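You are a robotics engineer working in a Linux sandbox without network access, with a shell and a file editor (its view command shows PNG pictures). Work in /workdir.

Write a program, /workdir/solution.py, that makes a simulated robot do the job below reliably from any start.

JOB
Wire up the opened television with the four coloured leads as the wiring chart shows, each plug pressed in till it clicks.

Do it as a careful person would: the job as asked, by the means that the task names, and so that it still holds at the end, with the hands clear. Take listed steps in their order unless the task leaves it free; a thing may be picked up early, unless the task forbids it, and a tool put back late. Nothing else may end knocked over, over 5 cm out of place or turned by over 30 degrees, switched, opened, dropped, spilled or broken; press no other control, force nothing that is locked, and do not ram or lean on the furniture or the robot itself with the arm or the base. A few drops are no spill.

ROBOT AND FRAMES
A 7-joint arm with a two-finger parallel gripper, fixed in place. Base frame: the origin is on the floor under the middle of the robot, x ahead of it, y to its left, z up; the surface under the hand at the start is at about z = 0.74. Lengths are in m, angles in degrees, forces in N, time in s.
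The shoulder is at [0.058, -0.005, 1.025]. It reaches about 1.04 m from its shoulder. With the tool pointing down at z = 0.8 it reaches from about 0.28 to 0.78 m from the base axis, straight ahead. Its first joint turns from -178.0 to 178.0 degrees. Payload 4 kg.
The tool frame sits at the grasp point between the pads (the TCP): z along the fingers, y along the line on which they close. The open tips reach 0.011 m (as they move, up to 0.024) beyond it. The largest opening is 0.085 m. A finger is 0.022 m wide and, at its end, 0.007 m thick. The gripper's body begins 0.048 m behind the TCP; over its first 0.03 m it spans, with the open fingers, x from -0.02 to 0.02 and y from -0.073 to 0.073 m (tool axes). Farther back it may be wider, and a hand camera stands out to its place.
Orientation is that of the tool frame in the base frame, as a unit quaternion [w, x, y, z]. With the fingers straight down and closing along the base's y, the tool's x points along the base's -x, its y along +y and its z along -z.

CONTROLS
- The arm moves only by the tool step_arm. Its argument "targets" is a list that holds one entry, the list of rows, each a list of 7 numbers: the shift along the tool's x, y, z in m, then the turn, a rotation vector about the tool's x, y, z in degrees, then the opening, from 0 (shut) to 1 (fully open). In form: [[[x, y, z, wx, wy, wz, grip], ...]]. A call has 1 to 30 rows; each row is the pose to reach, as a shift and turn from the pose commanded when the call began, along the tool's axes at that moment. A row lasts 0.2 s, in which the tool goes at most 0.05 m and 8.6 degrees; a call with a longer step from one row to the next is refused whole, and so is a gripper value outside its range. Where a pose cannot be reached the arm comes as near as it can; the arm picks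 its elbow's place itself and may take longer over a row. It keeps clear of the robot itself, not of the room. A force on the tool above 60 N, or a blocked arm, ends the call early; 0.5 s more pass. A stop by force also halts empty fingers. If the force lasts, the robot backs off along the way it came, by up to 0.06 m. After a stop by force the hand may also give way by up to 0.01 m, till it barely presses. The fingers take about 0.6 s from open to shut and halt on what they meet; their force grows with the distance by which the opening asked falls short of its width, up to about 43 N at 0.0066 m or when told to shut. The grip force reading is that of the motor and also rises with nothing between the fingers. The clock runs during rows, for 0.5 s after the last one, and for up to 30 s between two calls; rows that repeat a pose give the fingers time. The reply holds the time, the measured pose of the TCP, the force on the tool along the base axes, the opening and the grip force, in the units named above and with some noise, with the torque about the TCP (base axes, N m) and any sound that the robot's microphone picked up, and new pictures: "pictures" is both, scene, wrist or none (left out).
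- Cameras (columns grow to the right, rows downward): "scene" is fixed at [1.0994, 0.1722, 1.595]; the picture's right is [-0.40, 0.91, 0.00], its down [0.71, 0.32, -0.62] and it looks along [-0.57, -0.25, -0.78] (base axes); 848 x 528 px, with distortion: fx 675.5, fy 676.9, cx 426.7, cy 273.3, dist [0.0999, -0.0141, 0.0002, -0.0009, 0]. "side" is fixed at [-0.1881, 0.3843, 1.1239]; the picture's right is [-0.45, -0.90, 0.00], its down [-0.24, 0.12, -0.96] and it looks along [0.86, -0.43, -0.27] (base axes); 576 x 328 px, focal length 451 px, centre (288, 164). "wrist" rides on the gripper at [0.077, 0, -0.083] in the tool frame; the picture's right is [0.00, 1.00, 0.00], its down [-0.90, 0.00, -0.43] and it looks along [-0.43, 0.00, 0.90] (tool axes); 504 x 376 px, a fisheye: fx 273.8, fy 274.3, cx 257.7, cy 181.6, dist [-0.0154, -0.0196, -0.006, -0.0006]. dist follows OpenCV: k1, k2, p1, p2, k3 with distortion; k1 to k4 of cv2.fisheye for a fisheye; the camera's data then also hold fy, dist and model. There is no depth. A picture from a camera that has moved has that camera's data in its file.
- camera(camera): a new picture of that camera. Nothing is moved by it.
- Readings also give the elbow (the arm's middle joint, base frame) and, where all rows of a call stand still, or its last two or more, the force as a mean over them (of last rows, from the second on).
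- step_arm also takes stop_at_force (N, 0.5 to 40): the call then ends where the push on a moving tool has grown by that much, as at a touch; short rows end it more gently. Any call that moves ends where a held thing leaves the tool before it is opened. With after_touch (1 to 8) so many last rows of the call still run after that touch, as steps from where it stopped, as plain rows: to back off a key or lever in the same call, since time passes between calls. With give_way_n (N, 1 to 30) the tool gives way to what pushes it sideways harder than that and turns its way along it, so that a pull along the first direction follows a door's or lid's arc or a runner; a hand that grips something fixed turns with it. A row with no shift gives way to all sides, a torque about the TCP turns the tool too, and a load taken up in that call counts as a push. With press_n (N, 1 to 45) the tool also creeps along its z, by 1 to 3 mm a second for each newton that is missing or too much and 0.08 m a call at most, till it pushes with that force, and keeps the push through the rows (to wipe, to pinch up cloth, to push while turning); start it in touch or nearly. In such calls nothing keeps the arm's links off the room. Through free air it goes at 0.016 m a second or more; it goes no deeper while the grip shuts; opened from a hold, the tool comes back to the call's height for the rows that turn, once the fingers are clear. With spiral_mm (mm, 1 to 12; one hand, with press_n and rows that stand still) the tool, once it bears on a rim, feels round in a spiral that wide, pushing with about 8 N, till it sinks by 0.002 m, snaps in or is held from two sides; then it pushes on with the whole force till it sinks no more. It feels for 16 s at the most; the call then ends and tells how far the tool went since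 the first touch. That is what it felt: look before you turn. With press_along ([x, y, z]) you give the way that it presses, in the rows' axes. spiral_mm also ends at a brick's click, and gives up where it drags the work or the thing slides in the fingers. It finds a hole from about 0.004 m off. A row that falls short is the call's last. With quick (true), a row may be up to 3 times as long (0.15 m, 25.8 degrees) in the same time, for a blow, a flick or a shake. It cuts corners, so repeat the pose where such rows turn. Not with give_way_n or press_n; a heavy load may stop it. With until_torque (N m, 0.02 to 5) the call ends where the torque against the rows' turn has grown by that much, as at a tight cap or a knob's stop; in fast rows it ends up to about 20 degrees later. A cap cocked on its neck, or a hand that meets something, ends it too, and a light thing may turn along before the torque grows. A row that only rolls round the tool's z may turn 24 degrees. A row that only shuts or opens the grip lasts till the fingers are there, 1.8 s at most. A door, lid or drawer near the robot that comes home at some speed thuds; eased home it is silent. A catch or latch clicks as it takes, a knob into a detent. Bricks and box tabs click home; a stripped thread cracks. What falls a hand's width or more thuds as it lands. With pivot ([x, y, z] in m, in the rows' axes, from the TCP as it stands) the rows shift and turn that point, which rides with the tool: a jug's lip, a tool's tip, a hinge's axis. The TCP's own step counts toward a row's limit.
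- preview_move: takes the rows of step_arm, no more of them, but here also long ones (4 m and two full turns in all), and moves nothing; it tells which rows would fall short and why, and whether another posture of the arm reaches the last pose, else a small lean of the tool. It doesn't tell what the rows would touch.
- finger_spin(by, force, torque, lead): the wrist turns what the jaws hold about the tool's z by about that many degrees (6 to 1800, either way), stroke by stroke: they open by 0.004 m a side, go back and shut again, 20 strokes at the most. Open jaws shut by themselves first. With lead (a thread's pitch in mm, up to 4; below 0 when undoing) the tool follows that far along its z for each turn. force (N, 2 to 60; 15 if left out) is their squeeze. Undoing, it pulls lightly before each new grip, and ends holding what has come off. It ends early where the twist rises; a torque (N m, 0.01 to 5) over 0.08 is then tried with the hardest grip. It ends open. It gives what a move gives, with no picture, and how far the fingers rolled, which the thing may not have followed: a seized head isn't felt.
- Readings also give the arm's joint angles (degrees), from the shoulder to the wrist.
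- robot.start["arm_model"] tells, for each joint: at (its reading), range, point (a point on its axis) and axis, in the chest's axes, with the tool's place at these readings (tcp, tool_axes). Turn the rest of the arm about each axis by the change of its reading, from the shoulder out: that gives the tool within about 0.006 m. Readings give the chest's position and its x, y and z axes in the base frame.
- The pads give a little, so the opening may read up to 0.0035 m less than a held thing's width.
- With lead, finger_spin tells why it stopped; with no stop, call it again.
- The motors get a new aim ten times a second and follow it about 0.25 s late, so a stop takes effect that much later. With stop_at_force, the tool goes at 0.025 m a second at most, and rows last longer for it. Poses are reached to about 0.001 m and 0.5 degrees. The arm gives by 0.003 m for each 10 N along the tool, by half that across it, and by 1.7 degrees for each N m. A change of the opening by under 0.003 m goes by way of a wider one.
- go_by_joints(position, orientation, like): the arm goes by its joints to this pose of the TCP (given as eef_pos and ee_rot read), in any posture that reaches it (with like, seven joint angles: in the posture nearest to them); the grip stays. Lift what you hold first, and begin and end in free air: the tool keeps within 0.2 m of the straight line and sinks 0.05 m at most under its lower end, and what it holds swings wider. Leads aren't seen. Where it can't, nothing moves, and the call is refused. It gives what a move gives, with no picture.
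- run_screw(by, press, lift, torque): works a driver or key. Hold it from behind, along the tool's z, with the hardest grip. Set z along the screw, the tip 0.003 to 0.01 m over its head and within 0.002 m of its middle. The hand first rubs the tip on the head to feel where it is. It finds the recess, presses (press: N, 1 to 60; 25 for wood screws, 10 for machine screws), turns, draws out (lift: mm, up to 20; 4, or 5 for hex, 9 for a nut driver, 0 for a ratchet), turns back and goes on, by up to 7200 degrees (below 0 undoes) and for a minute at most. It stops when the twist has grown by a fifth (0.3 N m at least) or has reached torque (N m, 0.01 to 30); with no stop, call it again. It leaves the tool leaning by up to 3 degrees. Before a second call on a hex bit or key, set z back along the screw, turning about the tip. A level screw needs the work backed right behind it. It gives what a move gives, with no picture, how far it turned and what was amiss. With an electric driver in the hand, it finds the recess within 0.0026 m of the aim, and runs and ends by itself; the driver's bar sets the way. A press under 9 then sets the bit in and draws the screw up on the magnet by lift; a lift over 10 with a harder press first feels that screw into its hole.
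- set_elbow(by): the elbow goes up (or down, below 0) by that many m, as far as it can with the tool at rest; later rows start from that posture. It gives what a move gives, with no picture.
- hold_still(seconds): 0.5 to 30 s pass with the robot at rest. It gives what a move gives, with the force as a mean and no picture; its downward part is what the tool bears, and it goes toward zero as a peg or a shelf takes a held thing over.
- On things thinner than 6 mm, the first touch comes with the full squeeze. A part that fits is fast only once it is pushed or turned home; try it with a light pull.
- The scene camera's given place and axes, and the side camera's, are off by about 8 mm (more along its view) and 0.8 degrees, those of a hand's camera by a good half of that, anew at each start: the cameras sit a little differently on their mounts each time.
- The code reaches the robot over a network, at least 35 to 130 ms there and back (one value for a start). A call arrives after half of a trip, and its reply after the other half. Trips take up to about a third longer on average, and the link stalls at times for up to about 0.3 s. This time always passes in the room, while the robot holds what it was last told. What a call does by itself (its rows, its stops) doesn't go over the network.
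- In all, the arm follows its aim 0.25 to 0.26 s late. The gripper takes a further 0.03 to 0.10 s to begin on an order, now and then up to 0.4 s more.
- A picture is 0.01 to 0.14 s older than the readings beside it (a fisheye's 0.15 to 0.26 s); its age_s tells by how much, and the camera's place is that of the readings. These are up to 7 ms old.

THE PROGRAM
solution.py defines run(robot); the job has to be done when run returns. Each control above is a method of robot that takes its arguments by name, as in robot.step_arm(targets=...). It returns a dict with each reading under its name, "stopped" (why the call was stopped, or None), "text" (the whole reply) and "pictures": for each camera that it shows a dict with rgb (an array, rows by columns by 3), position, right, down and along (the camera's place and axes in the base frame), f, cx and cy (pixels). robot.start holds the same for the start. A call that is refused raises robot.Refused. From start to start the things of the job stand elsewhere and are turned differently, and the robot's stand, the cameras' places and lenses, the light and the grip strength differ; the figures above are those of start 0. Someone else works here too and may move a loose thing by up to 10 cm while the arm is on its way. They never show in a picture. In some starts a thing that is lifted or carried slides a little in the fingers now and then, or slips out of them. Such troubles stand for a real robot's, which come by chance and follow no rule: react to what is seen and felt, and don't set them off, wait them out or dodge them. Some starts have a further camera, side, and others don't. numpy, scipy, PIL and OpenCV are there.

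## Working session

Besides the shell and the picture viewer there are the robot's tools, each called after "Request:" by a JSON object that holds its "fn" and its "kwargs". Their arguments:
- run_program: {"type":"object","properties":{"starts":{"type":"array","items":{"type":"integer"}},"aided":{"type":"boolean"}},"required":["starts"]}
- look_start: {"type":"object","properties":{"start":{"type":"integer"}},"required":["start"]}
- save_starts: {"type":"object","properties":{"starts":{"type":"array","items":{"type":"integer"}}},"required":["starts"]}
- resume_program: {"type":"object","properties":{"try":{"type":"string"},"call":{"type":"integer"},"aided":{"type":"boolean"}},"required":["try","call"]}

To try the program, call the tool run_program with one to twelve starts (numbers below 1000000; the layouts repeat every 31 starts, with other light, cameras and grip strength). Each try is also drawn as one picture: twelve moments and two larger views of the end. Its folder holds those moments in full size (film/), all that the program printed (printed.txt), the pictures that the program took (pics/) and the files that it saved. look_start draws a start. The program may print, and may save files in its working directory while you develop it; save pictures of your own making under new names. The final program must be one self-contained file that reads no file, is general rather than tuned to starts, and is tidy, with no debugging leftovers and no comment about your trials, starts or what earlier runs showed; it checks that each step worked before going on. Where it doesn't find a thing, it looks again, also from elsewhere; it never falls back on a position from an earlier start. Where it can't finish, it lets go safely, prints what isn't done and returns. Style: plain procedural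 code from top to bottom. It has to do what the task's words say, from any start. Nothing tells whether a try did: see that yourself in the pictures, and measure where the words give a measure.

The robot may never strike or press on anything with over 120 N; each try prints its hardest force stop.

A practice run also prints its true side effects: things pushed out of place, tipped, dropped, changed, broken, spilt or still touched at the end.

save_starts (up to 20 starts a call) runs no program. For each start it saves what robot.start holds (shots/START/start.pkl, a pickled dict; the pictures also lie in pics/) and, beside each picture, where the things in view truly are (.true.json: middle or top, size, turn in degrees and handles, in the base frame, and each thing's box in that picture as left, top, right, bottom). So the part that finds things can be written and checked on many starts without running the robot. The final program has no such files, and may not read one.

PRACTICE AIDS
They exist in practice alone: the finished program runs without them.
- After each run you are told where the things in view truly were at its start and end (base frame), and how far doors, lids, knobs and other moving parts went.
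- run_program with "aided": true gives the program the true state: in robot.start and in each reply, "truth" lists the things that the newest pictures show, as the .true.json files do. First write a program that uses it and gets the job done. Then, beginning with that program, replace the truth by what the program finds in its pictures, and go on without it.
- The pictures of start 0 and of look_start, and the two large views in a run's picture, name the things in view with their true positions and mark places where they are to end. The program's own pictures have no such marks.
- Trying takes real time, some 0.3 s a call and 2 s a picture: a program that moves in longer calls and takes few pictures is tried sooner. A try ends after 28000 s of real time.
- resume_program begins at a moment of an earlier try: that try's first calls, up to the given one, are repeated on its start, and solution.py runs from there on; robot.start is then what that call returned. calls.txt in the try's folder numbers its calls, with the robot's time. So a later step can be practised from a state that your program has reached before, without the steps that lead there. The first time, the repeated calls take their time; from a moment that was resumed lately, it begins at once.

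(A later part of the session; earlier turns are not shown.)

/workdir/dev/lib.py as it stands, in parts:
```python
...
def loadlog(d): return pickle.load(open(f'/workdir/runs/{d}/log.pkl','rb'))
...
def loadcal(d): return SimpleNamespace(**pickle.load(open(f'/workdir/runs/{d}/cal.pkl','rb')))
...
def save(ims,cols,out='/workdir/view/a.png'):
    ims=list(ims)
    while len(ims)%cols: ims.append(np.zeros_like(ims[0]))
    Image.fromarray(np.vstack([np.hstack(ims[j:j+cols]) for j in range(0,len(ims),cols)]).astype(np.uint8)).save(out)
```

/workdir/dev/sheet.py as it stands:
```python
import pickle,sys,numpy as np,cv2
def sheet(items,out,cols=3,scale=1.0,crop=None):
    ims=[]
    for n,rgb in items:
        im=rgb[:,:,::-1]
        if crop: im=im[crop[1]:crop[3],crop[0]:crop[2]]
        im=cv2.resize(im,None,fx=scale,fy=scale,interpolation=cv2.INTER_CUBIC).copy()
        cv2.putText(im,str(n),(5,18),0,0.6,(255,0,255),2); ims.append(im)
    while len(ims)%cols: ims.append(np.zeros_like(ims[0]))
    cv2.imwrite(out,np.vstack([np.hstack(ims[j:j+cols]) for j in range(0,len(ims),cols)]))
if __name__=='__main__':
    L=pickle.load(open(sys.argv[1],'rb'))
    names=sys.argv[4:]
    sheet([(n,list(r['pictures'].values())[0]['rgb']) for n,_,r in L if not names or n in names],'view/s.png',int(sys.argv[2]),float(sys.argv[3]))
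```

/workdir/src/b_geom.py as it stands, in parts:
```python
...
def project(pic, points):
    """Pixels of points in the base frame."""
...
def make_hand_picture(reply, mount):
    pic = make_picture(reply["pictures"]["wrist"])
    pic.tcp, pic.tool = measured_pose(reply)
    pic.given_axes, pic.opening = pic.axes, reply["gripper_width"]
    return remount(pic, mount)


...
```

```bash
cd /workdir && cat src/*.py | sed -n 860,1170p
```

```text
        heights = (place[2], bench.tv.origin[2] + CARRY_HEIGHT + 0.01)
        return all(reaches(arm, *hand_for(grip, at_height(place, z), turn)) for z in heights)

    seat = seat_of(bench, name)
    outward, usable = outward_turn(arm, seat, bench.tv.yaw), []
    for quarter, lean in ((0, 0), (outward, 0), (outward, 25), (outward, 37), (outward, -20), (0, 25), (0, -20)):
        grip = make_grip(quarter, lean, (0, -0.007, 0.007)[bench.misses // 2 % 3])
        grip.goes_home = reachable(grip, seat, about_z(bench.tv.yaw))
        if reachable(grip, plug.place, squeezed(plug, grip)):
            usable.append(grip)
    usable.sort(key=lambda grip: not grip.goes_home)
    others = [grip for grip in usable if bench.misses % 2 and grip.width != usable[0].width]
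    return next(iter(others + usable), None)


def holds(arm, grip):
    return abs(arm.reply["gripper_width"] - grip.width) < 0.003


def let_go(arm, bench, width):
    """Open the fingers a little and rise straight up."""
    set_opening(arm, width + FINGER_ROOM)
    move(arm, at_height(arm.place, max(arm.place[2] + 0.02, bench.tv.origin[2] + TRAVEL_HEIGHT)), stride=0.02)


def put_down(arm, bench):
    """Stand what the hand may hold on what is under it, and let go."""
    if arm.opening == 0 and arm.reply["gripper_width"] > 0.003:
        move(arm, at_height(arm.place, TABLE_Z + TIP_REACH + 0.005), stride=0.006, stop_at_force=3)
    let_go(arm, bench, arm.reply["gripper_width"])


def grasp(arm, bench, colour, plug, grip, pics):
    """Take a last look from just over a plug and shut the fingers on it; tells whether they hold it."""
    tcp, tool = hand_for(grip, plug.place, squeezed(plug, grip))
    arm.opening = np.abs(tool[:, 1] @ plug.turn) @ HEAD + FINGER_ROOM - 0.001
    last = look(arm, route(arm, tcp + 0.025 * UP, tool, bench.tv.origin[2] + TRAVEL_HEIGHT), 0.03)
    plug = fit_plug(pics + [last], bench.white, colour, plug.place, plug.turn, (0.002, 0.002, 0.003, 10, 10, 8))
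    if not is_plug(plug):
        return False

    turn = squeezed(plug, grip)
    tcp, tool = hand_for(grip, plug.place, turn)
    move(arm, tcp + 0.017 * UP, tool, hold=1)
    if settle(arm, tcp + 0.017 * UP, tool):
        move(arm, arm.place - 0.017 * UP, stride=0.005, stop_at_force=5)
    if arm.at[2] - tcp[2] < grip.spare_depth:
        set_opening(arm, 0.0)
        if holds(arm, grip):
            offset, closing = turn.T @ (arm.at - tcp), grip.tool[:, 1]
            grip.tcp = grip.tcp + offset - closing * (offset @ closing)
            bench.misses = 0
            return True
    let_go(arm, bench, grip.width)
    bench.misses += 1
    return False


def roll_back(arm, bench, colour, plug, pics, roll):
    """Turn an overturned plug back about its lead, as far as the hand can lean, and stand it down again."""
    for swing, quarter, lean in product((72, 55, 40), (90, -90), (0, -20, 25, 45)):
        grip = make_grip(quarter, lean, (0, -0.007, 0.007)[bench.misses % 3])
        back = Rotation.from_euler("y", -np.clip(roll, -swing, swing), degrees=True).as_matrix()
        lying = hand_for(grip, plug.place, squeezed(plug, grip))
        raised = hand_for(grip, at_height(plug.place, bench.tv.origin[2] + 0.03), squeezed(plug, grip) @ back)
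        if all(-0.5 < tool[2, 0] < 0.85 and reaches(arm, tcp, tool) for tcp, tool in (lying, raised)):
            if grasp(arm, bench, colour, plug, grip, pics):
                follow(arm, [(at_height(arm.place, raised[0][2]), arm.tool), raised], 0.02)
                put_down(arm, bench)
            return


def pick_up(arm, bench, colour, name, plug, attempt):
    """Look at a plug closely and grip it, or else set it upright; gives the grip, or None.

    The more attempts have failed, the fainter a sign of overturning is believed, though not on every third.
    """
    grip = choose_grip(arm, bench, plug, name)
    if grip is None:
        return None
    arm.opening = grip.width + FINGER_ROOM
    tcp, tool = hand_for(grip, plug.place, about_z(yaw_of(plug.turn[:, 0])))
    pics = [look_from(arm, bench, tcp + 0.05 * UP - 0.03 * level_part(tool[:, 0]) + side * tool[:, 1], tool)
            for side in (-0.05, 0.05)]
    plug = fit_plug(pics, bench.white, colour, plug.place, plug.turn, (0.009, 0.009, 0.009, 20, 20, 25), 5000)
    grip = choose_grip(arm, bench, plug, name)
    if grip is None or not is_plug(plug):
        return None
    roll = overturned_by(pics, bench.white, colour, plug, max(0.52 - 0.04 * attempt, 0.33)) if attempt % 3 else 0
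    if roll:
        roll_back(arm, bench, colour, plug, pics, roll)
        return None
    return grip if grasp(arm, bench, colour, plug, grip, pics) else None


# ---------------------------------------------------------------- pressing it home

def clicked(arm, since):
    """Whether the last thing heard since a count of sounds was a latch taking."""
    return arm.sounds[since:][-1:] in (["snap"], ["click"])


def ease_off(arm):
    """Take the push off what the hand bears on."""
    send(arm, [(arm.at, arm.tool)])


def allow_for_slip(arm, bench, colour, grip, pic):
    """Correct the grip by what a picture shows; tells whether the plug is still held well enough."""
    held = fit_held_plug(pic, bench.white, colour, *held_pose(arm, grip), grip.tool[:, 1])
    if held.colour < 0.05:
        return False
    if np.linalg.norm(held.shift) > 0.0013 or angle_between(held.turn, np.eye(3)) > 8:
        grip.tcp, grip.tool = held.turn.T @ (grip.tcp - held.shift), held.turn.T @ grip.tool
    return True


def bring_to_socket(arm, bench, colour, name, grip):
    """Carry the plug round the lead's other end to its socket and look at both; gives the slot's place, or None.

    A slot that is hidden is taken to be in its place as long as others are seen in theirs.
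    """
    side, slot = own_side(bench, colour, name), on_set(bench.tv, *SOCKETS[name])
    for short in (0.022, 0.045):
        tcp, tool = hand_for(grip, slot + CARRY_HEIGHT * UP, about_z(bench.tv.yaw))
        tcp = tcp - short * level_part(tool[:, 0])
        corner = within_reach(arm, tcp + side * max((arm.place - tcp) @ side, 0), tool)
        pic = look(arm, route(arm, corner, tool, tcp[2]) + [(tcp, tool)], 0.025)
        if not holds(arm, grip) or not allow_for_slip(arm, bench, colour, grip, pic):
            return None
        seen = find_slot(pic, slot, bench.tv.yaw, 0.007)
        if seen is not None:
            return seen
    return slot if find_slots(pic, bench.tv, 0.004) else None


def bring_nearer(arm, bench, name, grip):
    """Stand the plug down near its socket and square to the set, for a grip that reaches farther."""
    x, y = SOCKETS[name]
    tcp, tool = hand_for(grip, on_set(bench.tv, x, y - 0.05, CARRY_HEIGHT), about_z(bench.tv.yaw))
    follow(arm, route(arm, within_reach(arm, tcp, tool), tool, tcp[2]), 0.025)
    put_down(arm, bench)


def press_on_head(arm, bench, head):
    """Press a plug that stands in its slot home with the shut fingertips; tells whether it is home."""
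    quarter = outward_turn(arm, head, bench.tv.yaw)
    tools = [hand_down(bench.tv.yaw)] + [leaned(hand_down(bench.tv.yaw + quarter), lean) for lean in (15, 30, -15)]
    tool = next((tool for tool in tools if reaches(arm, head + 0.05 * UP, tool)), tools[-2])
    lowest = tool @ [-0.011 * np.clip(10 * tool[2, 0], -1, 1), 0, TIP_REACH]
    touching = head + HEAD[2] / 2 * UP - lowest
    arm.opening = 0.0
    follow(arm, route(arm, touching + 0.008 * UP, tool, bench.tv.origin[2] + TRAVEL_HEIGHT), 0.02, hold=1)
    since, home = len(arm.sounds), bench.tv.origin[2] + SEAT_LEVEL + HEAD[2] / 2 - lowest[2]
    if settle(arm, touching + 0.008 * UP, tool):
        move(arm, at_height(arm.place, home - 0.009), stride=0.002, stop_at_force=20)
    proud = arm.at[2] - home
    move(arm, at_height(arm.place, bench.tv.origin[2] + TRAVEL_HEIGHT), stride=0.02)
    return clicked(arm, since) or abs(proud) < 0.003


def plug_in(arm, bench, colour, name, grip):
    """Put the held plug into its socket, let go and press it square; tells whether it clicked home."""
    for spiral in (3, 5, 7):
        slot = bring_to_socket(arm, bench, colour, name, grip)
        if slot is None:
            break
        over = hand_for(grip, slot + (0.004 - TIP_LEVEL) * UP, about_z(bench.tv.yaw))
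        if not follow(arm, route(arm, *over, over[0][2] + 0.02), 0.015, hold=1):
            break
        if not settle(arm, *over):
            bring_nearer(arm, bench, name, grip)
            return False
        since = len(arm.sounds)

        def gap():
            return held_pose(arm, grip)[0][2] - HEAD[2] / 2 - slot[2]

        move(arm, arm.place - (BLADE[2] + 0.012) * UP, stride=0.002, stop_at_force=20)
        if not clicked(arm, since) and holds(arm, grip) and gap() > 0.002:
            ease_off(arm)
            stay(arm, 3, press_n=25, spiral_mm=spiral, press_along=(arm.tool.T @ -UP).tolist())
            arm.place, arm.tool = arm.at - ARM_GIVE * max(arm.reply["wrist_force"][2], 0) * UP, arm.turned
        ease_off(arm)
        if not holds(arm, grip):
            break
        if clicked(arm, since) or gap() < 0.005:
            let_go(arm, bench, grip.width)
            press_on_head(arm, bench, slot + (HEAD[2] / 2 + 0.005) * UP)
            return clicked(arm, since)
    put_down(arm, bench)
    return False


# ---------------------------------------------------------------- the job

def lead_over_socket(pic, bench, name, own_colour):
    """Where another lead lies across a socket's top, as points in the socket's frame."""
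    points = grid(np.zeros(3), np.eye(3), (0.019, 0.014), 0.001).reshape(-1, 3)
    rgb = colours_at(pic, on_set(bench.tv, *SOCKETS[name]) + points @ about_z(bench.tv.yaw).T)
    others = [colour for colour in bench.wiring if colour != own_colour and len(open_sockets(bench, colour)) < 2]
    covered = np.zeros(len(points), bool)
    for colour in others:
        covered |= colourness(rgb[None], bench.white, colour)[0] > 0.4
    return points[covered]


def sweep_socket(arm, bench, name, points, back):
    """Brush a lead off a socket with the shut fingertips, over the nearer edge or else back."""
    middle = points.mean(0)
    way = np.linalg.svd((points - middle)[:, :2])[2][1]
    way = about_z(bench.tv.yaw) @ np.r_[way, 0] * (1 if (way @ middle[:2] > 0) != back else -1)
    tcp, tool = on_set(bench.tv, *SOCKETS[name], TIP_REACH + 0.001), hand_down(bench.tv.yaw)
    start, height = tcp - 0.022 * way, bench.tv.origin[2] + TRAVEL_HEIGHT
    if reaches(arm, start, tool) and reaches(arm, tcp + 0.015 * way, tool):
        arm.opening = 0.0
        follow(arm, route(arm, start + 0.02 * UP, tool, height), hold=1)
        if settle(arm, start + 0.02 * UP, tool):
            move(arm, arm.place - 0.02 * UP, stride=0.005, stop_at_force=4)
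            move(arm, arm.place + 0.037 * way, stride=0.005, stop_at_force=5)
        move(arm, at_height(arm.place, height), stride=0.02)


def connect(arm, bench, colour, name):
    """Get one plug home, picking it up anew when it is missed or lost; tells whether it is."""
    bench.misses = 0
    for attempt in range(10):
        for back in (False, True, False, None):
            pic = check_set(arm, bench)
            if pic is None:
                return False
            points = lead_over_socket(pic, bench, name, colour)
            if len(points) < 12 or back is None:
                break
            sweep_socket(arm, bench, name, points, back)
        plug = take_loose_plug(arm, bench, colour, name)
        if plug is None:
            return False
        grip = pick_up(arm, bench, colour, name, plug, attempt)
        if grip is not None and not grip.goes_home:
            bring_nearer(arm, bench, name, grip)
        elif grip is not None and plug_in(arm, bench, colour, name, grip):
            return True
        bench.loose[colour] = []
    return False


def check_plugs(arm, bench):
    """See that the plugs are still home: press on any that is in doubt, and strike off any that is out."""
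    if check_set(arm, bench) is None:
        return
    popped, arm.sounds = "pop" in arm.sounds, []
    pics = look_along(arm, bench, 0.015, 0.13)
    for colour, names in bench.wiring.items():
        for name in sorted(bench.seated.intersection(names)):
            seat = seat_of(bench, name)
            fit = fit_plug(showing(pics, seat) or pics, bench.white, colour, seat + 0.003 * UP,
                           about_z(bench.tv.yaw), (0.005, 0.005, 0.007, 10, 10, 10))
            aside, proud = np.linalg.norm((fit.place - seat)[:2]), fit.place[2] - seat[2]
            doubtful = popped or fit.colour < 0.15 or aside > 0.005 or proud > 0.0012
            if doubtful and not press_on_head(arm, bench, seat + max(proud, 0) * UP):
                bench.seated.remove(name)
                bench.loose[colour] = []


def working_order(wiring):
    """Middle leads before outer ones and back before front, so that none is dragged across another."""
    def lead_rank(colour):
        x, y = np.mean([SOCKETS[name] for name in wiring[colour]], 0)
        return abs(x) > 0.1, -y, -x

    return [(colour, name) for colour in sorted(wiring, key=lead_rank)
            for name in sorted(wiring[colour], key=lambda name: (SOCKETS[name][1], -SOCKETS[name][0]))]


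def wire_up(arm, bench, jobs):
    """Plug in all that is open and check it, in up to three rounds."""
    search_plugs(arm, bench, list(bench.wiring), least_rows=1)
    for _ in range(3):
        for colour, name in jobs:
            if name not in bench.seated and connect(arm, bench, colour, name):
                bench.seated.add(name)
        check_plugs(arm, bench)
        if len(bench.seated) == len(jobs):
            return


def run(robot):
    arm = make_arm(robot)
    bench = study_bench(arm) or study_bench(arm) or study_bench(arm)
    if bench is None:
        print("Not done: the television or its chart could not be made out; nothing is wired.")
        return
    jobs = working_order(bench.wiring)
    try:
        wire_up(arm, bench, jobs)
    except robot.Refused as refusal:
        print(f"Stopping, as a move was refused: {refusal}")
        adopt_measured_pose(arm)
        put_down(arm, bench)

    move(arm, within_reach(arm, at_height(arm.place, bench.tv.origin[2] + 0.2), arm.tool))
    missing = [f"{colour} at {name}" for colour, name in jobs if name not in bench.seated]
    print("Not done: " + ", ".join(missing) + "." if missing else "All four leads are plugged in as the chart shows.")
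```

```bash
cd /workdir && cat dev/lib.py dev/wrap.py dev/t50.py dev/brief.sh; ls runs | tail -30; ls runs/027_start1039
```

```text
import pickle,glob,sys,time,json
sys.path.insert(0,'/workdir/dev')
from sheet import sheet
exec(''.join(open(f).read() for f in sorted(glob.glob('/workdir/src/[a-z]_*.py'))))
def loadlog(d): return pickle.load(open(f'/workdir/runs/{d}/log.pkl','rb'))
def wrists(L): return [r for n,a,r in L[1:] if r.get('pictures') and 'wrist' in r['pictures'] and 'eef_pos' in r]
def draw_head(pic,fits,half=40,scale=4):
    c=project(pic,fits[0].place); x0,y0=int(c[0])-half,int(c[1])-half
    im=cv2.warpAffine(pic.rgb.astype(np.uint8),np.array([[scale,0,-x0*scale],[0,scale,-y0*scale]],float),(2*half*scale,2*half*scale),flags=cv2.INTER_CUBIC)
    e,s,f,n=box_outline(HEAD)
    for fit in fits:
        eye=fit.turn.T@(pic.place-fit.place)
        for k in range(12):
            if max(eye@s[k,j]-np.abs(s[k,j])@HEAD/2 for j in (0,1))>0:
                for p in project(pic,fit.place+e[k]@fit.turn.T): cv2.circle(im,(int(round((p[0]-x0)*scale)),int(round((p[1]-y0)*scale))),1,(0,255,255),-1)
    return im
def loadcal(d): return SimpleNamespace(**pickle.load(open(f'/workdir/runs/{d}/cal.pkl','rb')))
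def truths(r,name): return [t for t in r.get('truth',[]) if t['name']==name]
from PIL import Image
def save(ims,cols,out='/workdir/view/a.png'):
    ims=list(ims)
    while len(ims)%cols: ims.append(np.zeros_like(ims[0]))
    Image.fromarray(np.vstack([np.hstack(ims[j:j+cols]) for j in range(0,len(ims),cols)]).astype(np.uint8)).save(out)


# ---- development only
import pickle, traceback, time as _time
_run = run
_S = SimpleNamespace(log=[], marks=[], bench=None, arm=None, pics=True)
class _Spy:
    def __init__(s, r): s._r = r; s.start = r.start; s.Refused = r.Refused; _S.log.append(('start', {}, r.start))
    def __getattr__(s, n):
        f = getattr(s._r, n)
        def g(**k):
            if n == 'step_arm': k = _tamper(s._r, k)
            r = f(**k); _S.log.append((n, k, r))
            ex = [l[:60] for l in r['text'].split('\n') if l.startswith(('heard', 'stopped'))]
            if ex: print('      #%d' % (len(_S.log) - 1), ex, 'F', r.get('wrist_force'))
            return r
        return g
def _tamper(robot, k): return k
def _truth(colour, place):
    for n, k, r in _S.log[::-1][:12]:
        T = [t for t in r.get('truth', []) if t['name'] == colour + ' plug']
        if T:
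            t = min(T, key=lambda t: np.linalg.norm(np.array(t['centre']) - place))
            return t
def _err(colour, place, turn):
    t = _truth(colour, place)
    if t is None: return ''
    return 'err %s yaw %.0f tilt %.0f/%d' % (np.round(turn.T @ (place - 0.005 * turn[:, 2] - t['centre']) * 1000, 1), wrap(yaw_of(turn[:, 0]) - t['yaw']), np.degrees(np.arccos(min(turn[2, 2], 1))), t['tilt'])
def _trace(name, show):
    f = globals()[name]
    def g(*a, **k):
        i = len(_S.log); r = f(*a, **k)
        _S.marks.append((i, len(_S.log), name))
        try: msg = show(r, *a)
        except Exception as e: msg = 'trace error ' + repr(e)
        if msg is not None: print('#%d t%.0f %s %s' % (len(_S.log) - 1, _S.arm.reply['clock'], name, msg))
        return r
    globals()[name] = g
def _study(r, arm):
    _S.bench = r
    return r and '%s %.1f mount %s' % (np.round(r.tv.origin, 4), r.tv.yaw, np.round(arm.mount[:3] * 1000, 1))
_mk = make_arm
def make_arm(robot):
    _S.arm = _mk(robot); return _S.arm
_trace('study_bench', _study)
_trace('calibrate', lambda r, views, tv: '%s misfit %.2f' % ([len(v[1]) for v in views], r[2]))
_trace('fit_plug', lambda r, pics, w, c, p, t, spread, *a: None if spread[5] > 100 else '%s n%d s%.2f c%.2f l%.2f %s' % (c, len(pics), r.score, r.colour, r.lead, _err(c, r.place, r.turn)) + (' proud %.1f' % ((r.place[2] - _S.bench.tv.origin[2] - 0.009) * 1000) if spread[0] == 0.005 else ''))
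_trace('fit_held_plug', lambda r, pic, w, c, p, t, cl: 'c%.2f shift %s tilt %s | nominal %s | fit %s' % (r.colour, np.round(r.shift * 1000, 1), np.round(Rotation.from_matrix(r.turn).as_rotvec(degrees=True)[:2]), _err(c, p, t), _err(c, p + t @ r.shift, t @ r.turn)))
_trace('search_plugs', lambda r, arm, b, cs: str({c: [(round(f.score, 2), round(f.colour, 2), round(f.lead, 2), np.round(about_z(b.tv.yaw).T @ (f.place - b.tv.origin), 3).tolist()) for f in b.loose[c]] for c in cs}).replace('np.float64', ''))
_ms = match_set
def match_set(pic, near=None):
    r = _ms(pic, near)
    if near is None or r.score < 0.6 or (_S.bench and (np.linalg.norm(r.origin - near.origin) > 0.003 or abs(wrap(r.yaw - near.yaw)) > 1.5)): print('   match_set %.2f' % r.score, np.round(r.origin, 4), round(r.yaw, 1))
    return r
_trace('pick_up', lambda r, arm, b, c, n, p, att: '%s %s misses %s -> %s w %s' % (c, n, b.misses, r and (float(r.width), np.round(r.tcp * 1000, 1).tolist()), arm.reply['gripper_width']))
_trace('bring_to_socket', lambda r, arm, b, c, n, g: 'None w %s' % arm.reply['gripper_width'] if r is None else str(np.round((r - on_set(b.tv, *SOCKETS[n])) * 1000, 1)))
_trace('plug_in', lambda r, arm, b, c, n, g: '%s %s %s %s' % (c, n, r, _err(c, seat_of(b, n), about_z(b.tv.yaw))))
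_trace('overturned_by', lambda r, pics, w, c, p, ls: '%s %s' % (r, _err(c, p.place, p.turn)) if r else None)
_trace('roll_back', lambda r, arm, b, c, p, pics, roll: 'misses %d' % b.misses)
_trace('settle', lambda r, arm, p, t: None if np.linalg.norm((arm.at - p)[:2]) < 0.0015 else '%s %s' % (bool(r), np.round((arm.at - p) * 1000, 1)))
_trace('bring_nearer', lambda r, *a: '')
_trace('press_on_head', lambda r, *a: str(r))
_trace('put_down', lambda r, *a: '')
_trace('sweep_socket', lambda r, arm, b, n, pts, back: '%s %d %s' % (n, len(pts), back))
_trace('lead_over_socket', lambda r, pic, b, n, c: '%s %d' % (n, len(r)) if len(r) else None)
def run(robot):
    try:
        _run(_Spy(robot))
    except Exception:
        print(traceback.format_exc())
    pickle.dump(_S.log, open('log.pkl', 'wb'))
    if _S.bench: pickle.dump(dict(mount=_S.arm.mount, tv=_S.bench.tv, white=_S.bench.white, marks=_S.marks), open('cal.pkl', 'wb'))
    print('\n' * 3000)
exec(open('/workdir/dev/lib.py').read())
d,a,b,name=sys.argv[1],int(sys.argv[2]),int(sys.argv[3]),sys.argv[4]
L=loadlog(d); C=loadcal(d); R=about_z(C.tv.yaw); s=on_set(C.tv,*SOCKETS[name])
for i in range(a,b):
    n,k,r=L[i]; p,t=measured_pose(r)
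    print(i,np.round(R.T@(p+TIP_REACH*t[:,2]-s)*1000,1),np.round(R.T@r['wrist_force'],1),r['gripper_width'],{x:v for x,v in k.items() if x in('stop_at_force','spiral_mm')},(r['stopped'] or '')[:50],[l[:110] for l in r['text'].splitlines() if 'since' in l or 'heard' in l])
#!/bin/bash
# usage: brief.sh run-prefix
for d in /workdir/runs/$1_start*; do echo "== $(basename $d) $(tail -1 $d/calls.txt | cut -c1-50)"; grep -v '^$' $d/printed.txt | grep -E 'stopped.*(left|short|block|above|60)|pop|False|None|overturned|nearer|sweep|put_down|lead_over|Trace|Error|Not done|match_set 0.[0-5]' | cut -c1-150; done
024_start222
024_start225
024_start226
024_start229
024_start231
024_start233
024_start238
024_start245
025_start1000
025_start1013
025_start1026
025_start1039
025_start1052
025_start1065
025_start1078
025_start1091
025_start1104
025_start1117
025_start1130
025_start1143
026_start1130
026_start1161
026_start1192
026_start1223
027_start1039
027_start108
027_start1130
027_start115
027_start1161
027_start233
cal.pkl
calls.txt
film
film.png
log.pkl
pics
printed.txt
solution.py
```

```bash
cd /workdir && for d in 027_start1039 027_start108; do echo == $d; grep -v '^$' runs/$d/printed.txt | grep -n -B4 -A10 -E '^#(172|140) ' | cut -c1-210; done; grep -l fit_held_plug dev/*.py
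```

```text
== 027_start1039
65-#163 t385 plug_in yellow SPEAKER True err [-0.2 -3.4  1. ] yaw -1 tilt 0/0
66-#166 t393 fit_plug orange n2 s0.77 c0.30 l0.68 err [-0.5  0.9  1. ] yaw 1 tilt 1/0
67-#167 t396 fit_plug orange n3 s0.81 c0.30 l0.67 err [-0.3  0.8  1.2] yaw -1 tilt 2/0
68-#171 t402 pick_up orange LED misses 0 -> (0.018, [0.0, 0.4, 20.3]) w 0.0179
69:#172 t404 fit_held_plug c0.30 shift [-0.1  1.3 -4.7] tilt [-27.   0.] | nominal err [-0.2  0.2 -0. ] yaw -0 tilt 0/3 | fit err [-0.3  1.2 -4.1] yaw -0 tilt 27/3
70:#172 t404 bring_to_socket [-1.8  0.6  0. ]
71-      #182 ['stopped in row 13: the force on the tool changed by as much '] F [-0.6, -0.1, 2.1]
72-#183 t440 press_on_head False
73-#183 t440 plug_in orange LED False err [-0.   4.8 -5. ] yaw 1 tilt 0/21
74-#192 t464 search_plugs {'orange': [((0.94), (0.51), (0.27), [-0.126, -0.09, 0.013]), ((0.92), (0.42), (0.25), [-0.17, -0.174, -0.017])]}
75-#194 t479 fit_plug orange n2 s0.93 c0.52 l0.46 err [ 0.4  0.3 -0.3] yaw -2 tilt 19/20
76-#195 t482 fit_plug orange n3 s0.91 c0.47 l0.46 err [0.2 0.2 0.1] yaw -1 tilt 19/20
77-#198 t487 pick_up orange LED misses 0 -> (0.018, [0.0, -0.3, 20.4]) w 0.0187
78-#199 t489 fit_held_plug c0.24 shift [-0.   0.4 -1.4] tilt [2. 0.] | nominal err [-0.5 -0.1 -0.5] yaw -1 tilt 0/3 | fit err [-0.5  0.3 -1.9] yaw -1 tilt 1/3
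79-#199 t489 bring_to_socket [-2.1  0.5  0. ]
80-      #203 ['heard: snap'] F [-0.8, 0.5, 9.8]
== 027_start108
55-#130 t296 plug_in yellow SPEAKER True err [-0.2  1.7  1.1] yaw -0 tilt 0/0
56-#133 t305 fit_plug orange n2 s0.83 c0.30 l0.68 err [-0.6 -0.1  0.9] yaw 1 tilt 1/0
57-#134 t308 fit_plug orange n3 s0.85 c0.29 l0.64 err [-0.7 -0.2  0.5] yaw 1 tilt 2/0
58-#139 t315 pick_up orange LED misses 0 -> (0.018, [0.0, 0.3, 20.9]) w 0.0182
59:#140 t318 fit_held_plug c0.34 shift [ 0.   1.6 -6.1] tilt [-29.   0.] | nominal err [ 0.1 -0.5  0.4] yaw -0 tilt 0/5 | fit err [ 0.1  1.3 -5.1] yaw -0 tilt 28/5
60:#140 t318 bring_to_socket [ 0.7 -0.8  0. ]
61-#150 t336 press_on_head False
62-#150 t336 plug_in orange LED False err [ 2.2  1.1 -2.9] yaw 3 tilt 0/14
63-#159 t362 search_plugs {'orange': [((0.99), (0.43), (0.32), [-0.239, -0.177, -0.02]), ((0.98), (0.47), (0.48), [-0.128, -0.088, 0.012])]}
64-#161 t375 fit_plug orange n2 s0.90 c0.41 l0.51 err [-0.1 -0.2  0.5] yaw 0 tilt 16/15
65-#162 t379 fit_plug orange n3 s0.88 c0.38 l0.49 err [-0.2 -0.2  0.3] yaw 0 tilt 14/15
66-#166 t384 pick_up orange LED misses 0 -> (0.018, [0.0, -0.0, 21.1]) w 0.0184
67-#167 t386 fit_held_plug c0.24 shift [ 0.   0.3 -1.2] tilt [0. 0.] | nominal err [-1.  -0.  -0.5] yaw -0 tilt 0/3 | fit err [-1.   0.3 -1.7] yaw -0 tilt 0/3
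68-#167 t386 bring_to_socket [ 1.  -0.3  0. ]
69-      #171 ['heard: snap'] F [-6.9, 0.5, 15.2]
70-#177 t404 press_on_head True
dev/t15.py
dev/t23.py
dev/t30.py
dev/t33.py
dev/wrap.py
```

```bash
cd /workdir && grep -h fit_held_plug runs/0*/printed.txt | wc -l; for d in runs/02[0-7]*; do grep fit_held_plug $d/printed.txt | sed "s|^|$(basename $d) |"; done | grep -vE 'tilt \[ *-?[0-6]\. +-?[0-6]\. *\]' | cut -c1-220
```

```text
657
020_start16 #20 t78 fit_held_plug c0.21 shift [-0.   1.2 -0.9] tilt [10.  0.] | nominal err [ 0.3 -0.8 -0.6] yaw -0 tilt 0/4 | fit err [ 0.3  1.1 -1.7] yaw -0 tilt 11/4
022_start101 #116 t258 fit_held_plug c0.47 shift [-0.3  0.  -0.1] tilt [ 0. 18.] | nominal err [-0.3 -0.2 -2.9] yaw 1 tilt 0/2 | fit err [-1.2 -0.1 -3.3] yaw 0 tilt 18/2
022_start108 #20 t74 fit_held_plug c0.19 shift [-0.   1.5 -1.2] tilt [10.  0.] | nominal err [ 0.5 -0.4  4.1] yaw -0 tilt 1/14 | fit err [0.4 2.5 2.6] yaw -0 tilt 11/14
022_start108 #94 t226 fit_held_plug c0.35 shift [-0.   3.2 -2.5] tilt [27.  0.] | nominal err [-0.1 -6.3  0.7] yaw 0 tilt 0/44 | fit err [-0.1 -1.3 -0.8] yaw 0 tilt 27/44
022_start115 #38 t106 fit_held_plug c0.19 shift [-0.2  3.3 -2.5] tilt [36.  0.] | nominal err [-0.6 -5.7  1.8] yaw -1 tilt 0/43 | fit err [-0.8  0.6 -0.1] yaw -1 tilt 36/43
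022_start150 #20 t87 fit_held_plug c0.22 shift [ 0.1 -0.   0. ] tilt [7. 0.] | nominal err [-0.3 -0.5 -1.4] yaw -1 tilt 0/4 | fit err [-0.3 -0.1 -1.3] yaw -1 tilt 7/4
022_start150 #93 t235 fit_held_plug c0.24 shift [ 0.1  0.4 -0.3] tilt [7. 0.] | nominal err [-0.2 -0.6 -0.2] yaw -0 tilt 0/5 | fit err [-0.1  0.4 -0.5] yaw -0 tilt 7/5
022_start150 #129 t312 fit_held_plug c0.48 shift [ 0.1 -0.   0. ] tilt [0. 9.] | nominal err [-0.1 -1.2  0.1] yaw 1 tilt 0/7 | fit err [-0.8 -1.2  0. ] yaw 1 tilt 9/7
023_start122 #83 t218 fit_held_plug c0.25 shift [ 0.   0.8 -0.6] tilt [9. 0.] | nominal err [ 0.2 -1.  -2.8] yaw 0 tilt 0/3 | fit err [ 0.2  0.1 -3.4] yaw 0 tilt 9/3
023_start171 #22 t88 fit_held_plug c0.21 shift [ 0.1  0.1 -0.1] tilt [7. 0.] | nominal err [-0.5 -1.3 -0.7] yaw -0 tilt 0/5 | fit err [-0.4 -0.7 -0.7] yaw -0 tilt 7/5
023_start185 #21 t90 fit_held_plug c0.21 shift [ 0.  -0.3  0.2] tilt [7. 0.] | nominal err [-0.3 -0.7 -0.8] yaw -1 tilt 0/5 | fit err [-0.3 -0.4 -0.4] yaw -1 tilt 7/5
023_start192 #116 t288 fit_held_plug c0.46 shift [0.1 0.  0. ] tilt [ 0. 10.] | nominal err [ 0.2 -0.  -0.2] yaw -1 tilt 0/3 | fit err [-0.6  0.  -0.2] yaw -1 tilt 10/3
023_start192 #131 t325 fit_held_plug c0.55 shift [-1.5 -0.  -0.2] tilt [ 0. 14.] | nominal err [2.2 0.7 0.7] yaw 0 tilt 0/10 | fit err [-0.6  0.7  0.5] yaw 0 tilt 14/10
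024_start222 #99 t253 fit_held_plug c0.38 shift [-0.  -0.3  0.2] tilt [9. 0.] | nominal err [-0.  -0.1 -0.7] yaw 1 tilt 0/3 | fit err [-0.   0.3 -0.5] yaw 1 tilt 9/3
024_start233 #143 t331 fit_held_plug c0.19 shift [-0.2  2.  -1.5] tilt [14.  0.] | nominal err [-0.  -0.4  3.5] yaw 0 tilt 0/12 | fit err [-0.2  3.2  1.5] yaw 0 tilt 13/12
024_start238 #58 t164 fit_held_plug c0.24 shift [ 0.   0.1 -0.1] tilt [7. 0.] | nominal err [ 0.4 -0.1 -0.4] yaw -1 tilt 0/5 | fit err [ 0.5  0.7 -0.6] yaw -1 tilt 8/5
026_start1130 #21 t87 fit_held_plug c0.23 shift [ 0.  -0.1  0. ] tilt [7. 0.] | nominal err [-0.6 -0.1 -0.3] yaw 0 tilt 0/3 | fit err [-0.6  0.4 -0.2] yaw 0 tilt 7/3
026_start1130 #134 t316 fit_held_plug c0.45 shift [0.1 0.  0. ] tilt [0. 7.] | nominal err [-0.4 -0.6 -0.2] yaw 0 tilt 0/1 | fit err [-1.  -0.6 -0.3] yaw 0 tilt 7/1
026_start1130 #152 t358 fit_held_plug c0.58 shift [-2.1 -0.  -0.4] tilt [ 0. 20.] | nominal err [ 2.4 -0.8  0.7] yaw 0 tilt 0/12 | fit err [-1.5 -0.8  0.1] yaw 0 tilt 20/12
026_start1130 #160 t387 fit_held_plug c0.39 shift [0.4 0.  0.2] tilt [0. 9.] | nominal err [-1.4 -0.3  0.4] yaw 0 tilt 0/8 | fit err [-1.9 -0.2  0.3] yaw 0 tilt 9/8
026_start1161 #41 t127 fit_held_plug c0.15 shift [ 0.   0.3 -0.2] tilt [7. 0.] | nominal err [-0.5 -0.8  1.1] yaw -0 tilt 0/9 | fit err [-0.5  0.3  0.9] yaw -0 tilt 8/9
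026_start1161 #93 t235 fit_held_plug c0.34 shift [ 0.   3.6 -2.6] tilt [15.  0.] | nominal err [ 0.2 -1.4  7.5] yaw -0 tilt 0/16 | fit err [0.2 4.7 4.1] yaw -0 tilt 15/16
026_start1161 #157 t403 fit_held_plug c0.36 shift [-2.2  0.  -0.4] tilt [ 0. 20.] | nominal err [-0.2 -1.   6.9] yaw 1 tilt 0/3 | fit err [-6.1 -1.   5.1] yaw 1 tilt 19/3
027_start1039 #172 t404 fit_held_plug c0.30 shift [-0.1  1.3 -4.7] tilt [-27.   0.] | nominal err [-0.2  0.2 -0. ] yaw -0 tilt 0/3 | fit err [-0.3  1.2 -4.1] yaw -0 tilt 27/3
027_start108 #140 t318 fit_held_plug c0.34 shift [ 0.   1.6 -6.1] tilt [-29.   0.] | nominal err [ 0.1 -0.5  0.4] yaw -0 tilt 0/5 | fit err [ 0.1  1.3 -5.1] yaw -0 tilt 28/5
027_start1130 #130 t303 fit_held_plug c0.42 shift [-0.6  0.  -0.6] tilt [0. 9.] | nominal err [ 0.4 -0.3 -0.6] yaw 1 tilt 0/1 | fit err [-0.8 -0.2 -1.3] yaw 1 tilt 9/1
027_start1130 #148 t345 fit_held_plug c0.59 shift [-2.4  0.  -2.2] tilt [ 0. 20.] | nominal err [ 3.5 -0.2  0.9] yaw 0 tilt 0/14 | fit err [-0.2 -0.2 -1.2] yaw 0 tilt 20/14
027_start115 #101 t224 fit_held_plug c0.31 shift [-0.2  0.7 -2.4] tilt [12.  0.] | nominal err [ 0.1 -0.7  4.1] yaw 0 tilt 0/11 | fit err [-0.1  1.3  1.5] yaw 0 tilt 12/11
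027_start1161 #117 t279 fit_held_plug c0.31 shift [ 0.   0.2 -0.7] tilt [7. 0.] | nominal err [-0.1 -0.5  0.2] yaw 0 tilt 1/6 | fit err [-0.1  0.3 -0.5] yaw 0 tilt 8/6
027_start1161 #156 t360 fit_held_plug c0.51 shift [-1.8 -0.  -1.5] tilt [ 0. 12.] | nominal err [ 2.4 -0.4  1.1] yaw 1 tilt 0/8 | fit err [-0.3 -0.4 -0.4] yaw 1 tilt 12/8
027_start233 #21 t96 fit_held_plug c0.20 shift [ 0.  -0.3  1.3] tilt [9. 0.] | nominal err [0.5 2.4 1.8] yaw -0 tilt 0/8 | fit err [0.5 3.3 2.6] yaw -0 tilt 9/8
027_start233 #64 t179 fit_held_plug c0.27 shift [-0.1  1.6 -6.2] tilt [10.  0.] | nominal err [0.5 0.6 9.6] yaw -1 tilt 0/15 | fit err [0.4 3.8 2.9] yaw -1 tilt 10/15
027_start233 #131 t316 fit_held_plug c0.30 shift [-0.3  0.7 -2.5] tilt [12.  0.] | nominal err [-0.4 -0.8  4.1] yaw -0 tilt 0/15 | fit err [-0.7  1.2  1.5] yaw -0 tilt 12/15
```

```bash
cd /workdir && diff <(cat src/*.py) final_v1.py; cat dev/t33.py; ls runs/*/log.pkl | wc -l
```

```text
546c546
<     # One picture doesn't tell a slide along the line of sight: take the least one, a fall counting for less.
---
>     # One picture doesn't tell a slide along the line of sight; that part is left to the touch.
548,549c548
<     weighted = sight * (1, 1, 0.2)
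<     return SimpleNamespace(shift=shift - sight * (shift @ weighted) / (sight @ weighted), colour=filling[best],
---
>     return SimpleNamespace(shift=shift - sight * (shift @ sight) / (sight @ sight), colour=filling[best],
643c642
<     """Take out what is left of the error at a pose in free air; tells whether the hand is in line with it."""
---
>     """Take out what is left of the error at a pose in free air."""
648d646
<     return np.linalg.norm((arm.at - place)[:2]) < 0.003
904,905c902,903
<     if settle(arm, tcp + 0.017 * UP, tool):
<         move(arm, arm.place - 0.017 * UP, stride=0.005, stop_at_force=5)
---
>     settle(arm, tcp + 0.017 * UP, tool)
>     move(arm, arm.place - 0.017 * UP, stride=0.005, stop_at_force=5)
1012a1011
>     settle(arm, touching + 0.008 * UP, tool)
1014,1015c1013
<     if settle(arm, touching + 0.008 * UP, tool):
<         move(arm, at_height(arm.place, home - 0.009), stride=0.002, stop_at_force=20)
---
>     move(arm, at_height(arm.place, home - 0.009), stride=0.002, stop_at_force=20)
1030,1032c1028
<         if not settle(arm, *over):
<             bring_nearer(arm, bench, name, grip)
<             return False
---
>         settle(arm, *over)
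1077,1079c1073,1075
<         if settle(arm, start + 0.02 * UP, tool):
<             move(arm, arm.place - 0.02 * UP, stride=0.005, stop_at_force=4)
<             move(arm, arm.place + 0.037 * way, stride=0.005, stop_at_force=5)
---
>         settle(arm, start + 0.02 * UP, tool)
>         move(arm, arm.place - 0.02 * UP, stride=0.005, stop_at_force=4)
>         move(arm, arm.place + 0.037 * way, stride=0.005, stop_at_force=5)
exec(open('/workdir/dev/lib.py').read())
import os
rng=np.random.default_rng(0); rows=[]
for d in sorted(os.listdir('runs')):
    if d[:3] not in ('011','012','014'): continue
    if not os.path.exists(f'runs/{d}/cal.pkl'): continue
    L=loadlog(d); cal=loadcal(d)
    if not hasattr(cal,'marks'): print(d,'no marks'); continue
    out=[]
    for a,b,n in cal.marks:
        if n!='fit_held_plug': continue
        r=L[a-1][2]; pic=make_hand_picture(r,cal.mount)
        ang=rng.uniform(0,6.28); near=SimpleNamespace(origin=cal.tv.origin+0.08*np.array([np.cos(ang),np.sin(ang),0]),yaw=cal.tv.yaw+rng.uniform(-15,15))
        t=time.time(); s=match_set(pic,near)
        e=np.linalg.norm(s.origin-cal.tv.origin)*1000; y=wrap(s.yaw-cal.tv.yaw)
        out.append('%.2f/%.0f/%.0f'%(s.score,e,y)); rows.append((s.score,e,abs(y)))
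    print(d,' '.join(out),'%.1fs'%(time.time()-t))
rows=np.array(rows); print(len(rows),(rows[:,0]<0.5).sum(),((rows[:,0]>=0.5)&((rows[:,1]>4)|(rows[:,2]>2))).sum())
104
```

```bash
cd /workdir && cat > dev/t51.py <<'E'
exec(open('/workdir/dev/lib.py').read())
ims=[]
for d,i in (('027_start1039',172),('027_start108',140),('027_start1039',199),('027_start108',167)):
    L=loadlog(d); C=loadcal(d)
    pic=make_hand_picture(L[i][2],C.mount)
    c=project(pic,pic.tcp+pic.tool@[0,0,0.022]); x0,y0=int(c[0])-45,int(c[1])-45
    ims.append(cv2.warpAffine(pic.rgb.astype(np.uint8),np.array([[5,0,-x0*5],[0,5,-y0*5]],float),(450,450),flags=cv2.INTER_CUBIC))
save(ims,4)
E
python3 dev/t51.py
```

```text
(no output)
```

View /workdir/view/a.png

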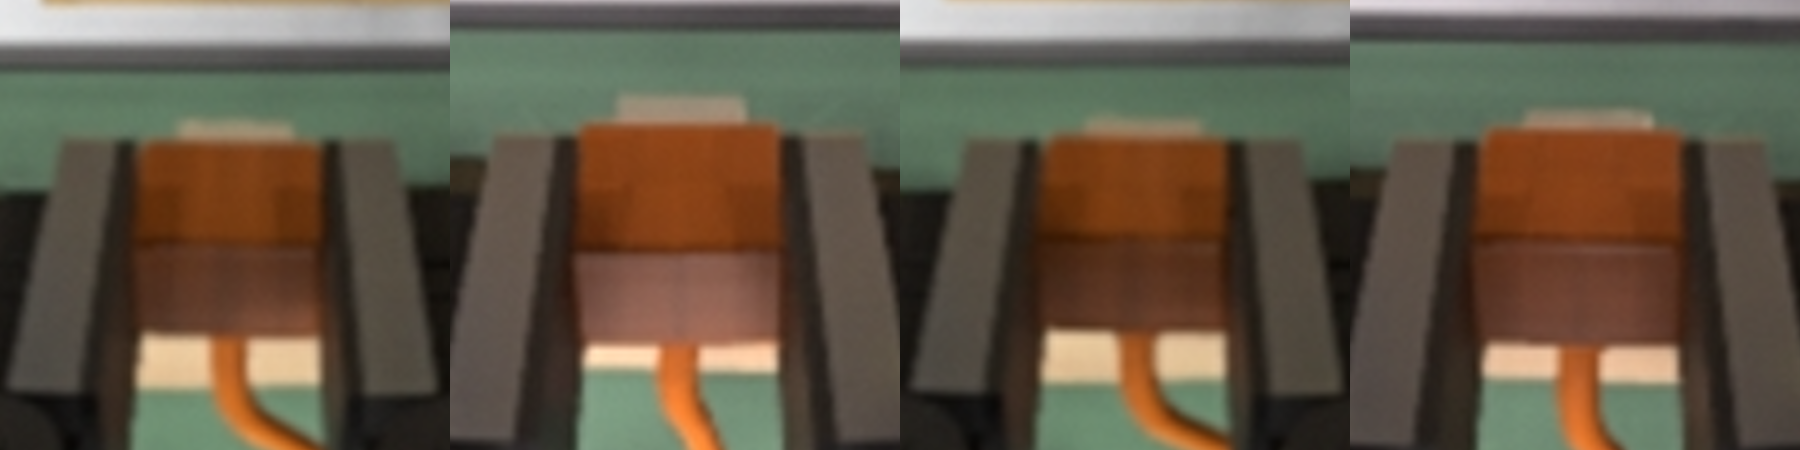

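```bash
cd /workdir && cat dev/t30.py; echo ------; cat dev/t23.py; nproc; python3 - <<'E'
exec(open('/workdir/dev/lib.py').read())
L=loadlog('027_start108'); print(L[140][2]['truth'][:12])
E
```

```text
exec(open('/workdir/dev/lib.py').read())
import os,re
from multiprocessing import Pool
new=picture_layers
def old(pic,white,colour): return cv2.GaussianBlur(np.dstack([np.log(pic.rgb+12),colourness(pic.rgb,white,colour)]),(0,0),0.6)
def work(d):
    global picture_layers
    L=loadlog(d); C=loadcal(d); out=[]; grip=None
    for l in open(f'runs/{d}/printed.txt'):
        m=re.match(r'#(\d+) t\d+ pick_up (\w+) .* -> \(([\d.]+), \[(.*)\]\)',l)
        if m: grip=(int(m[1])+1,m[2],float(m[3]),np.array(m[4].split(','),float)/1000)
        m=re.match(r'#(\d+) t\d+ fit_held_plug.*nominal err \[(.*?)\] yaw (\S+) tilt (\d+)/(\d+)',l)
        if m and int(m[1])==grip[0]:
            r=L[grip[0]][2]; pic=make_hand_picture(r,C.mount); turn=about_z(C.tv.yaw); place=pic.tcp-turn@grip[3]
            closing=np.round(turn.T@pic.tool[:,1]); res=[]
            for picture_layers in (old,new):
                h=fit_held_plug(pic,C.white,grip[1],place,turn,closing)
                res+=[np.linalg.norm(h.shift)*1000,angle_between(h.turn,np.eye(3)),h.colour]
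            out.append((d,grip[0],grip[1],int(m[5]),*res))
    return out
res=sum(Pool(2).map(work,[d for d in sorted(os.listdir('runs')) if d[:3] in('011','012','013')],1),[])
A=np.array([r[3:] for r in res]); print(len(A))
for n,o in (('old',1),('new',4)): print(n,'tilt err mean %.1f'%np.abs(A[:,o+1]-A[:,0]).mean(),'corrected',((A[:,o]>1.3)|(A[:,o+1]>8)).sum(),'min colour %.2f'%A[:,o+2].min())
for r in res:
    if r[4]>1.3 or r[5]>8 or r[7]>1.3 or r[8]>8 or r[3]>8: print('%s %d %s true %d | old %.1f %.0f c%.2f | new %.1f %.0f c%.2f'%r)
------
exec(open('/workdir/dev/lib.py').read())
import os,re
cases=[]
for d in sorted(os.listdir('runs')):
    if d[:3] not in ('008','009','010','011'): continue
    for l in open(f'runs/{d}/printed.txt'):
        m=re.match(r'#(\d+) t\d+ fit_held_plug.*tilt \[(.*?)\] \| nominal err \[(.*?)\] yaw (\S+) tilt (\d+)/(\d+)',l)
        if m:
            e=np.array(m[3].split(),float)
            if int(m[6])>=8 or np.abs(e).max()>2: print(d,l.strip()[:170]); cases.append((d,int(m[1])))
ims=[]
for d,i in cases[-12:]:
    im=loadlog(d)[i][2]['pictures']['wrist']['rgb'][170:290,200:320]
    ims.append(cv2.resize(im,None,fx=2.5,fy=2.5,interpolation=cv2.INTER_CUBIC))
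save(ims,4)
2
[{'name': 'orange lead', 'centre': [0.7, 0.012, 0.777], 'corners': [[0.665, -0.073, 0.824], [0.774, -0.005, 0.765], [0.73, 0.054, 0.754], [0.659, 0.012, 0.783]], 'top_z': 0.824}, {'name': 'orange plug', 'centre': [0.774, -0.016, 0.76], 'size': [0.018, 0.012, 0.025], 'yaw': -175.0, 'tilt': 7, 'foot_top_z': [0.746, 0.774]}, {'name': 'orange plug', 'centre': [0.665, -0.084, 0.821], 'size': [0.018, 0.012, 0.025], 'yaw': -178.0, 'tilt': 5, 'foot_top_z': [0.808, 0.834]}, {'name': 'red lead', 'centre': [0.537, -0.04, 0.767], 'corners': [[0.491, -0.1, 0.788], [0.592, -0.098, 0.788], [0.569, -0.007, 0.757], [0.502, -0.01, 0.758]], 'top_z': 0.788}, {'name': 'red plug', 'centre': [0.592, -0.109, 0.785], 'size': [0.018, 0.012, 0.025], 'yaw': -179.0, 'tilt': 0, 'foot_top_z': [0.772, 0.797]}, {'name': 'red plug', 'centre': [0.492, -0.111, 0.784], 'size': [0.018, 0.012, 0.025], 'yaw': -178.0, 'tilt': 0, 'foot_top_z': [0.772, 0.797]}, {'name': 'blue lead', 'centre': [0.519, -0.138, 0.774], 'corners': [[0.473, -0.17, 0.788], [0.554, -0.224, 0.788], [0.537, -0.096, 0.77], [0.477, -0.103, 0.771]], 'top_z': 0.788}, {'name': 'blue plug', 'centre': [0.555, -0.235, 0.784], 'size': [0.018, 0.012, 0.025], 'yaw': -179.0, 'tilt': 0, 'foot_top_z': [0.772, 0.797]}, {'name': 'blue plug', 'centre': [0.473, -0.181, 0.785], 'size': [0.018, 0.012, 0.025], 'yaw': -179.0, 'tilt': 0, 'foot_top_z': [0.772, 0.797]}, {'name': 'yellow lead', 'centre': [0.365, -0.106, 0.771], 'corners': [[0.362, -0.208, 0.788], [0.413, -0.076, 0.778], [0.363, -0.053, 0.76], [0.332, -0.121, 0.768]], 'top_z': 0.788}, {'name': 'yellow plug', 'centre': [0.417, -0.113, 0.784], 'size': [0.018, 0.012, 0.025], 'yaw': -179.0, 'tilt': 0, 'foot_top_z': [0.772, 0.797]}, {'name': 'yellow plug', 'centre': [0.362, -0.219, 0.784],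 'size': [0.018, 0.012, 0.025], 'yaw': -178.0, 'tilt': 0, 'foot_top_z': [0.772, 0.797]}]
```

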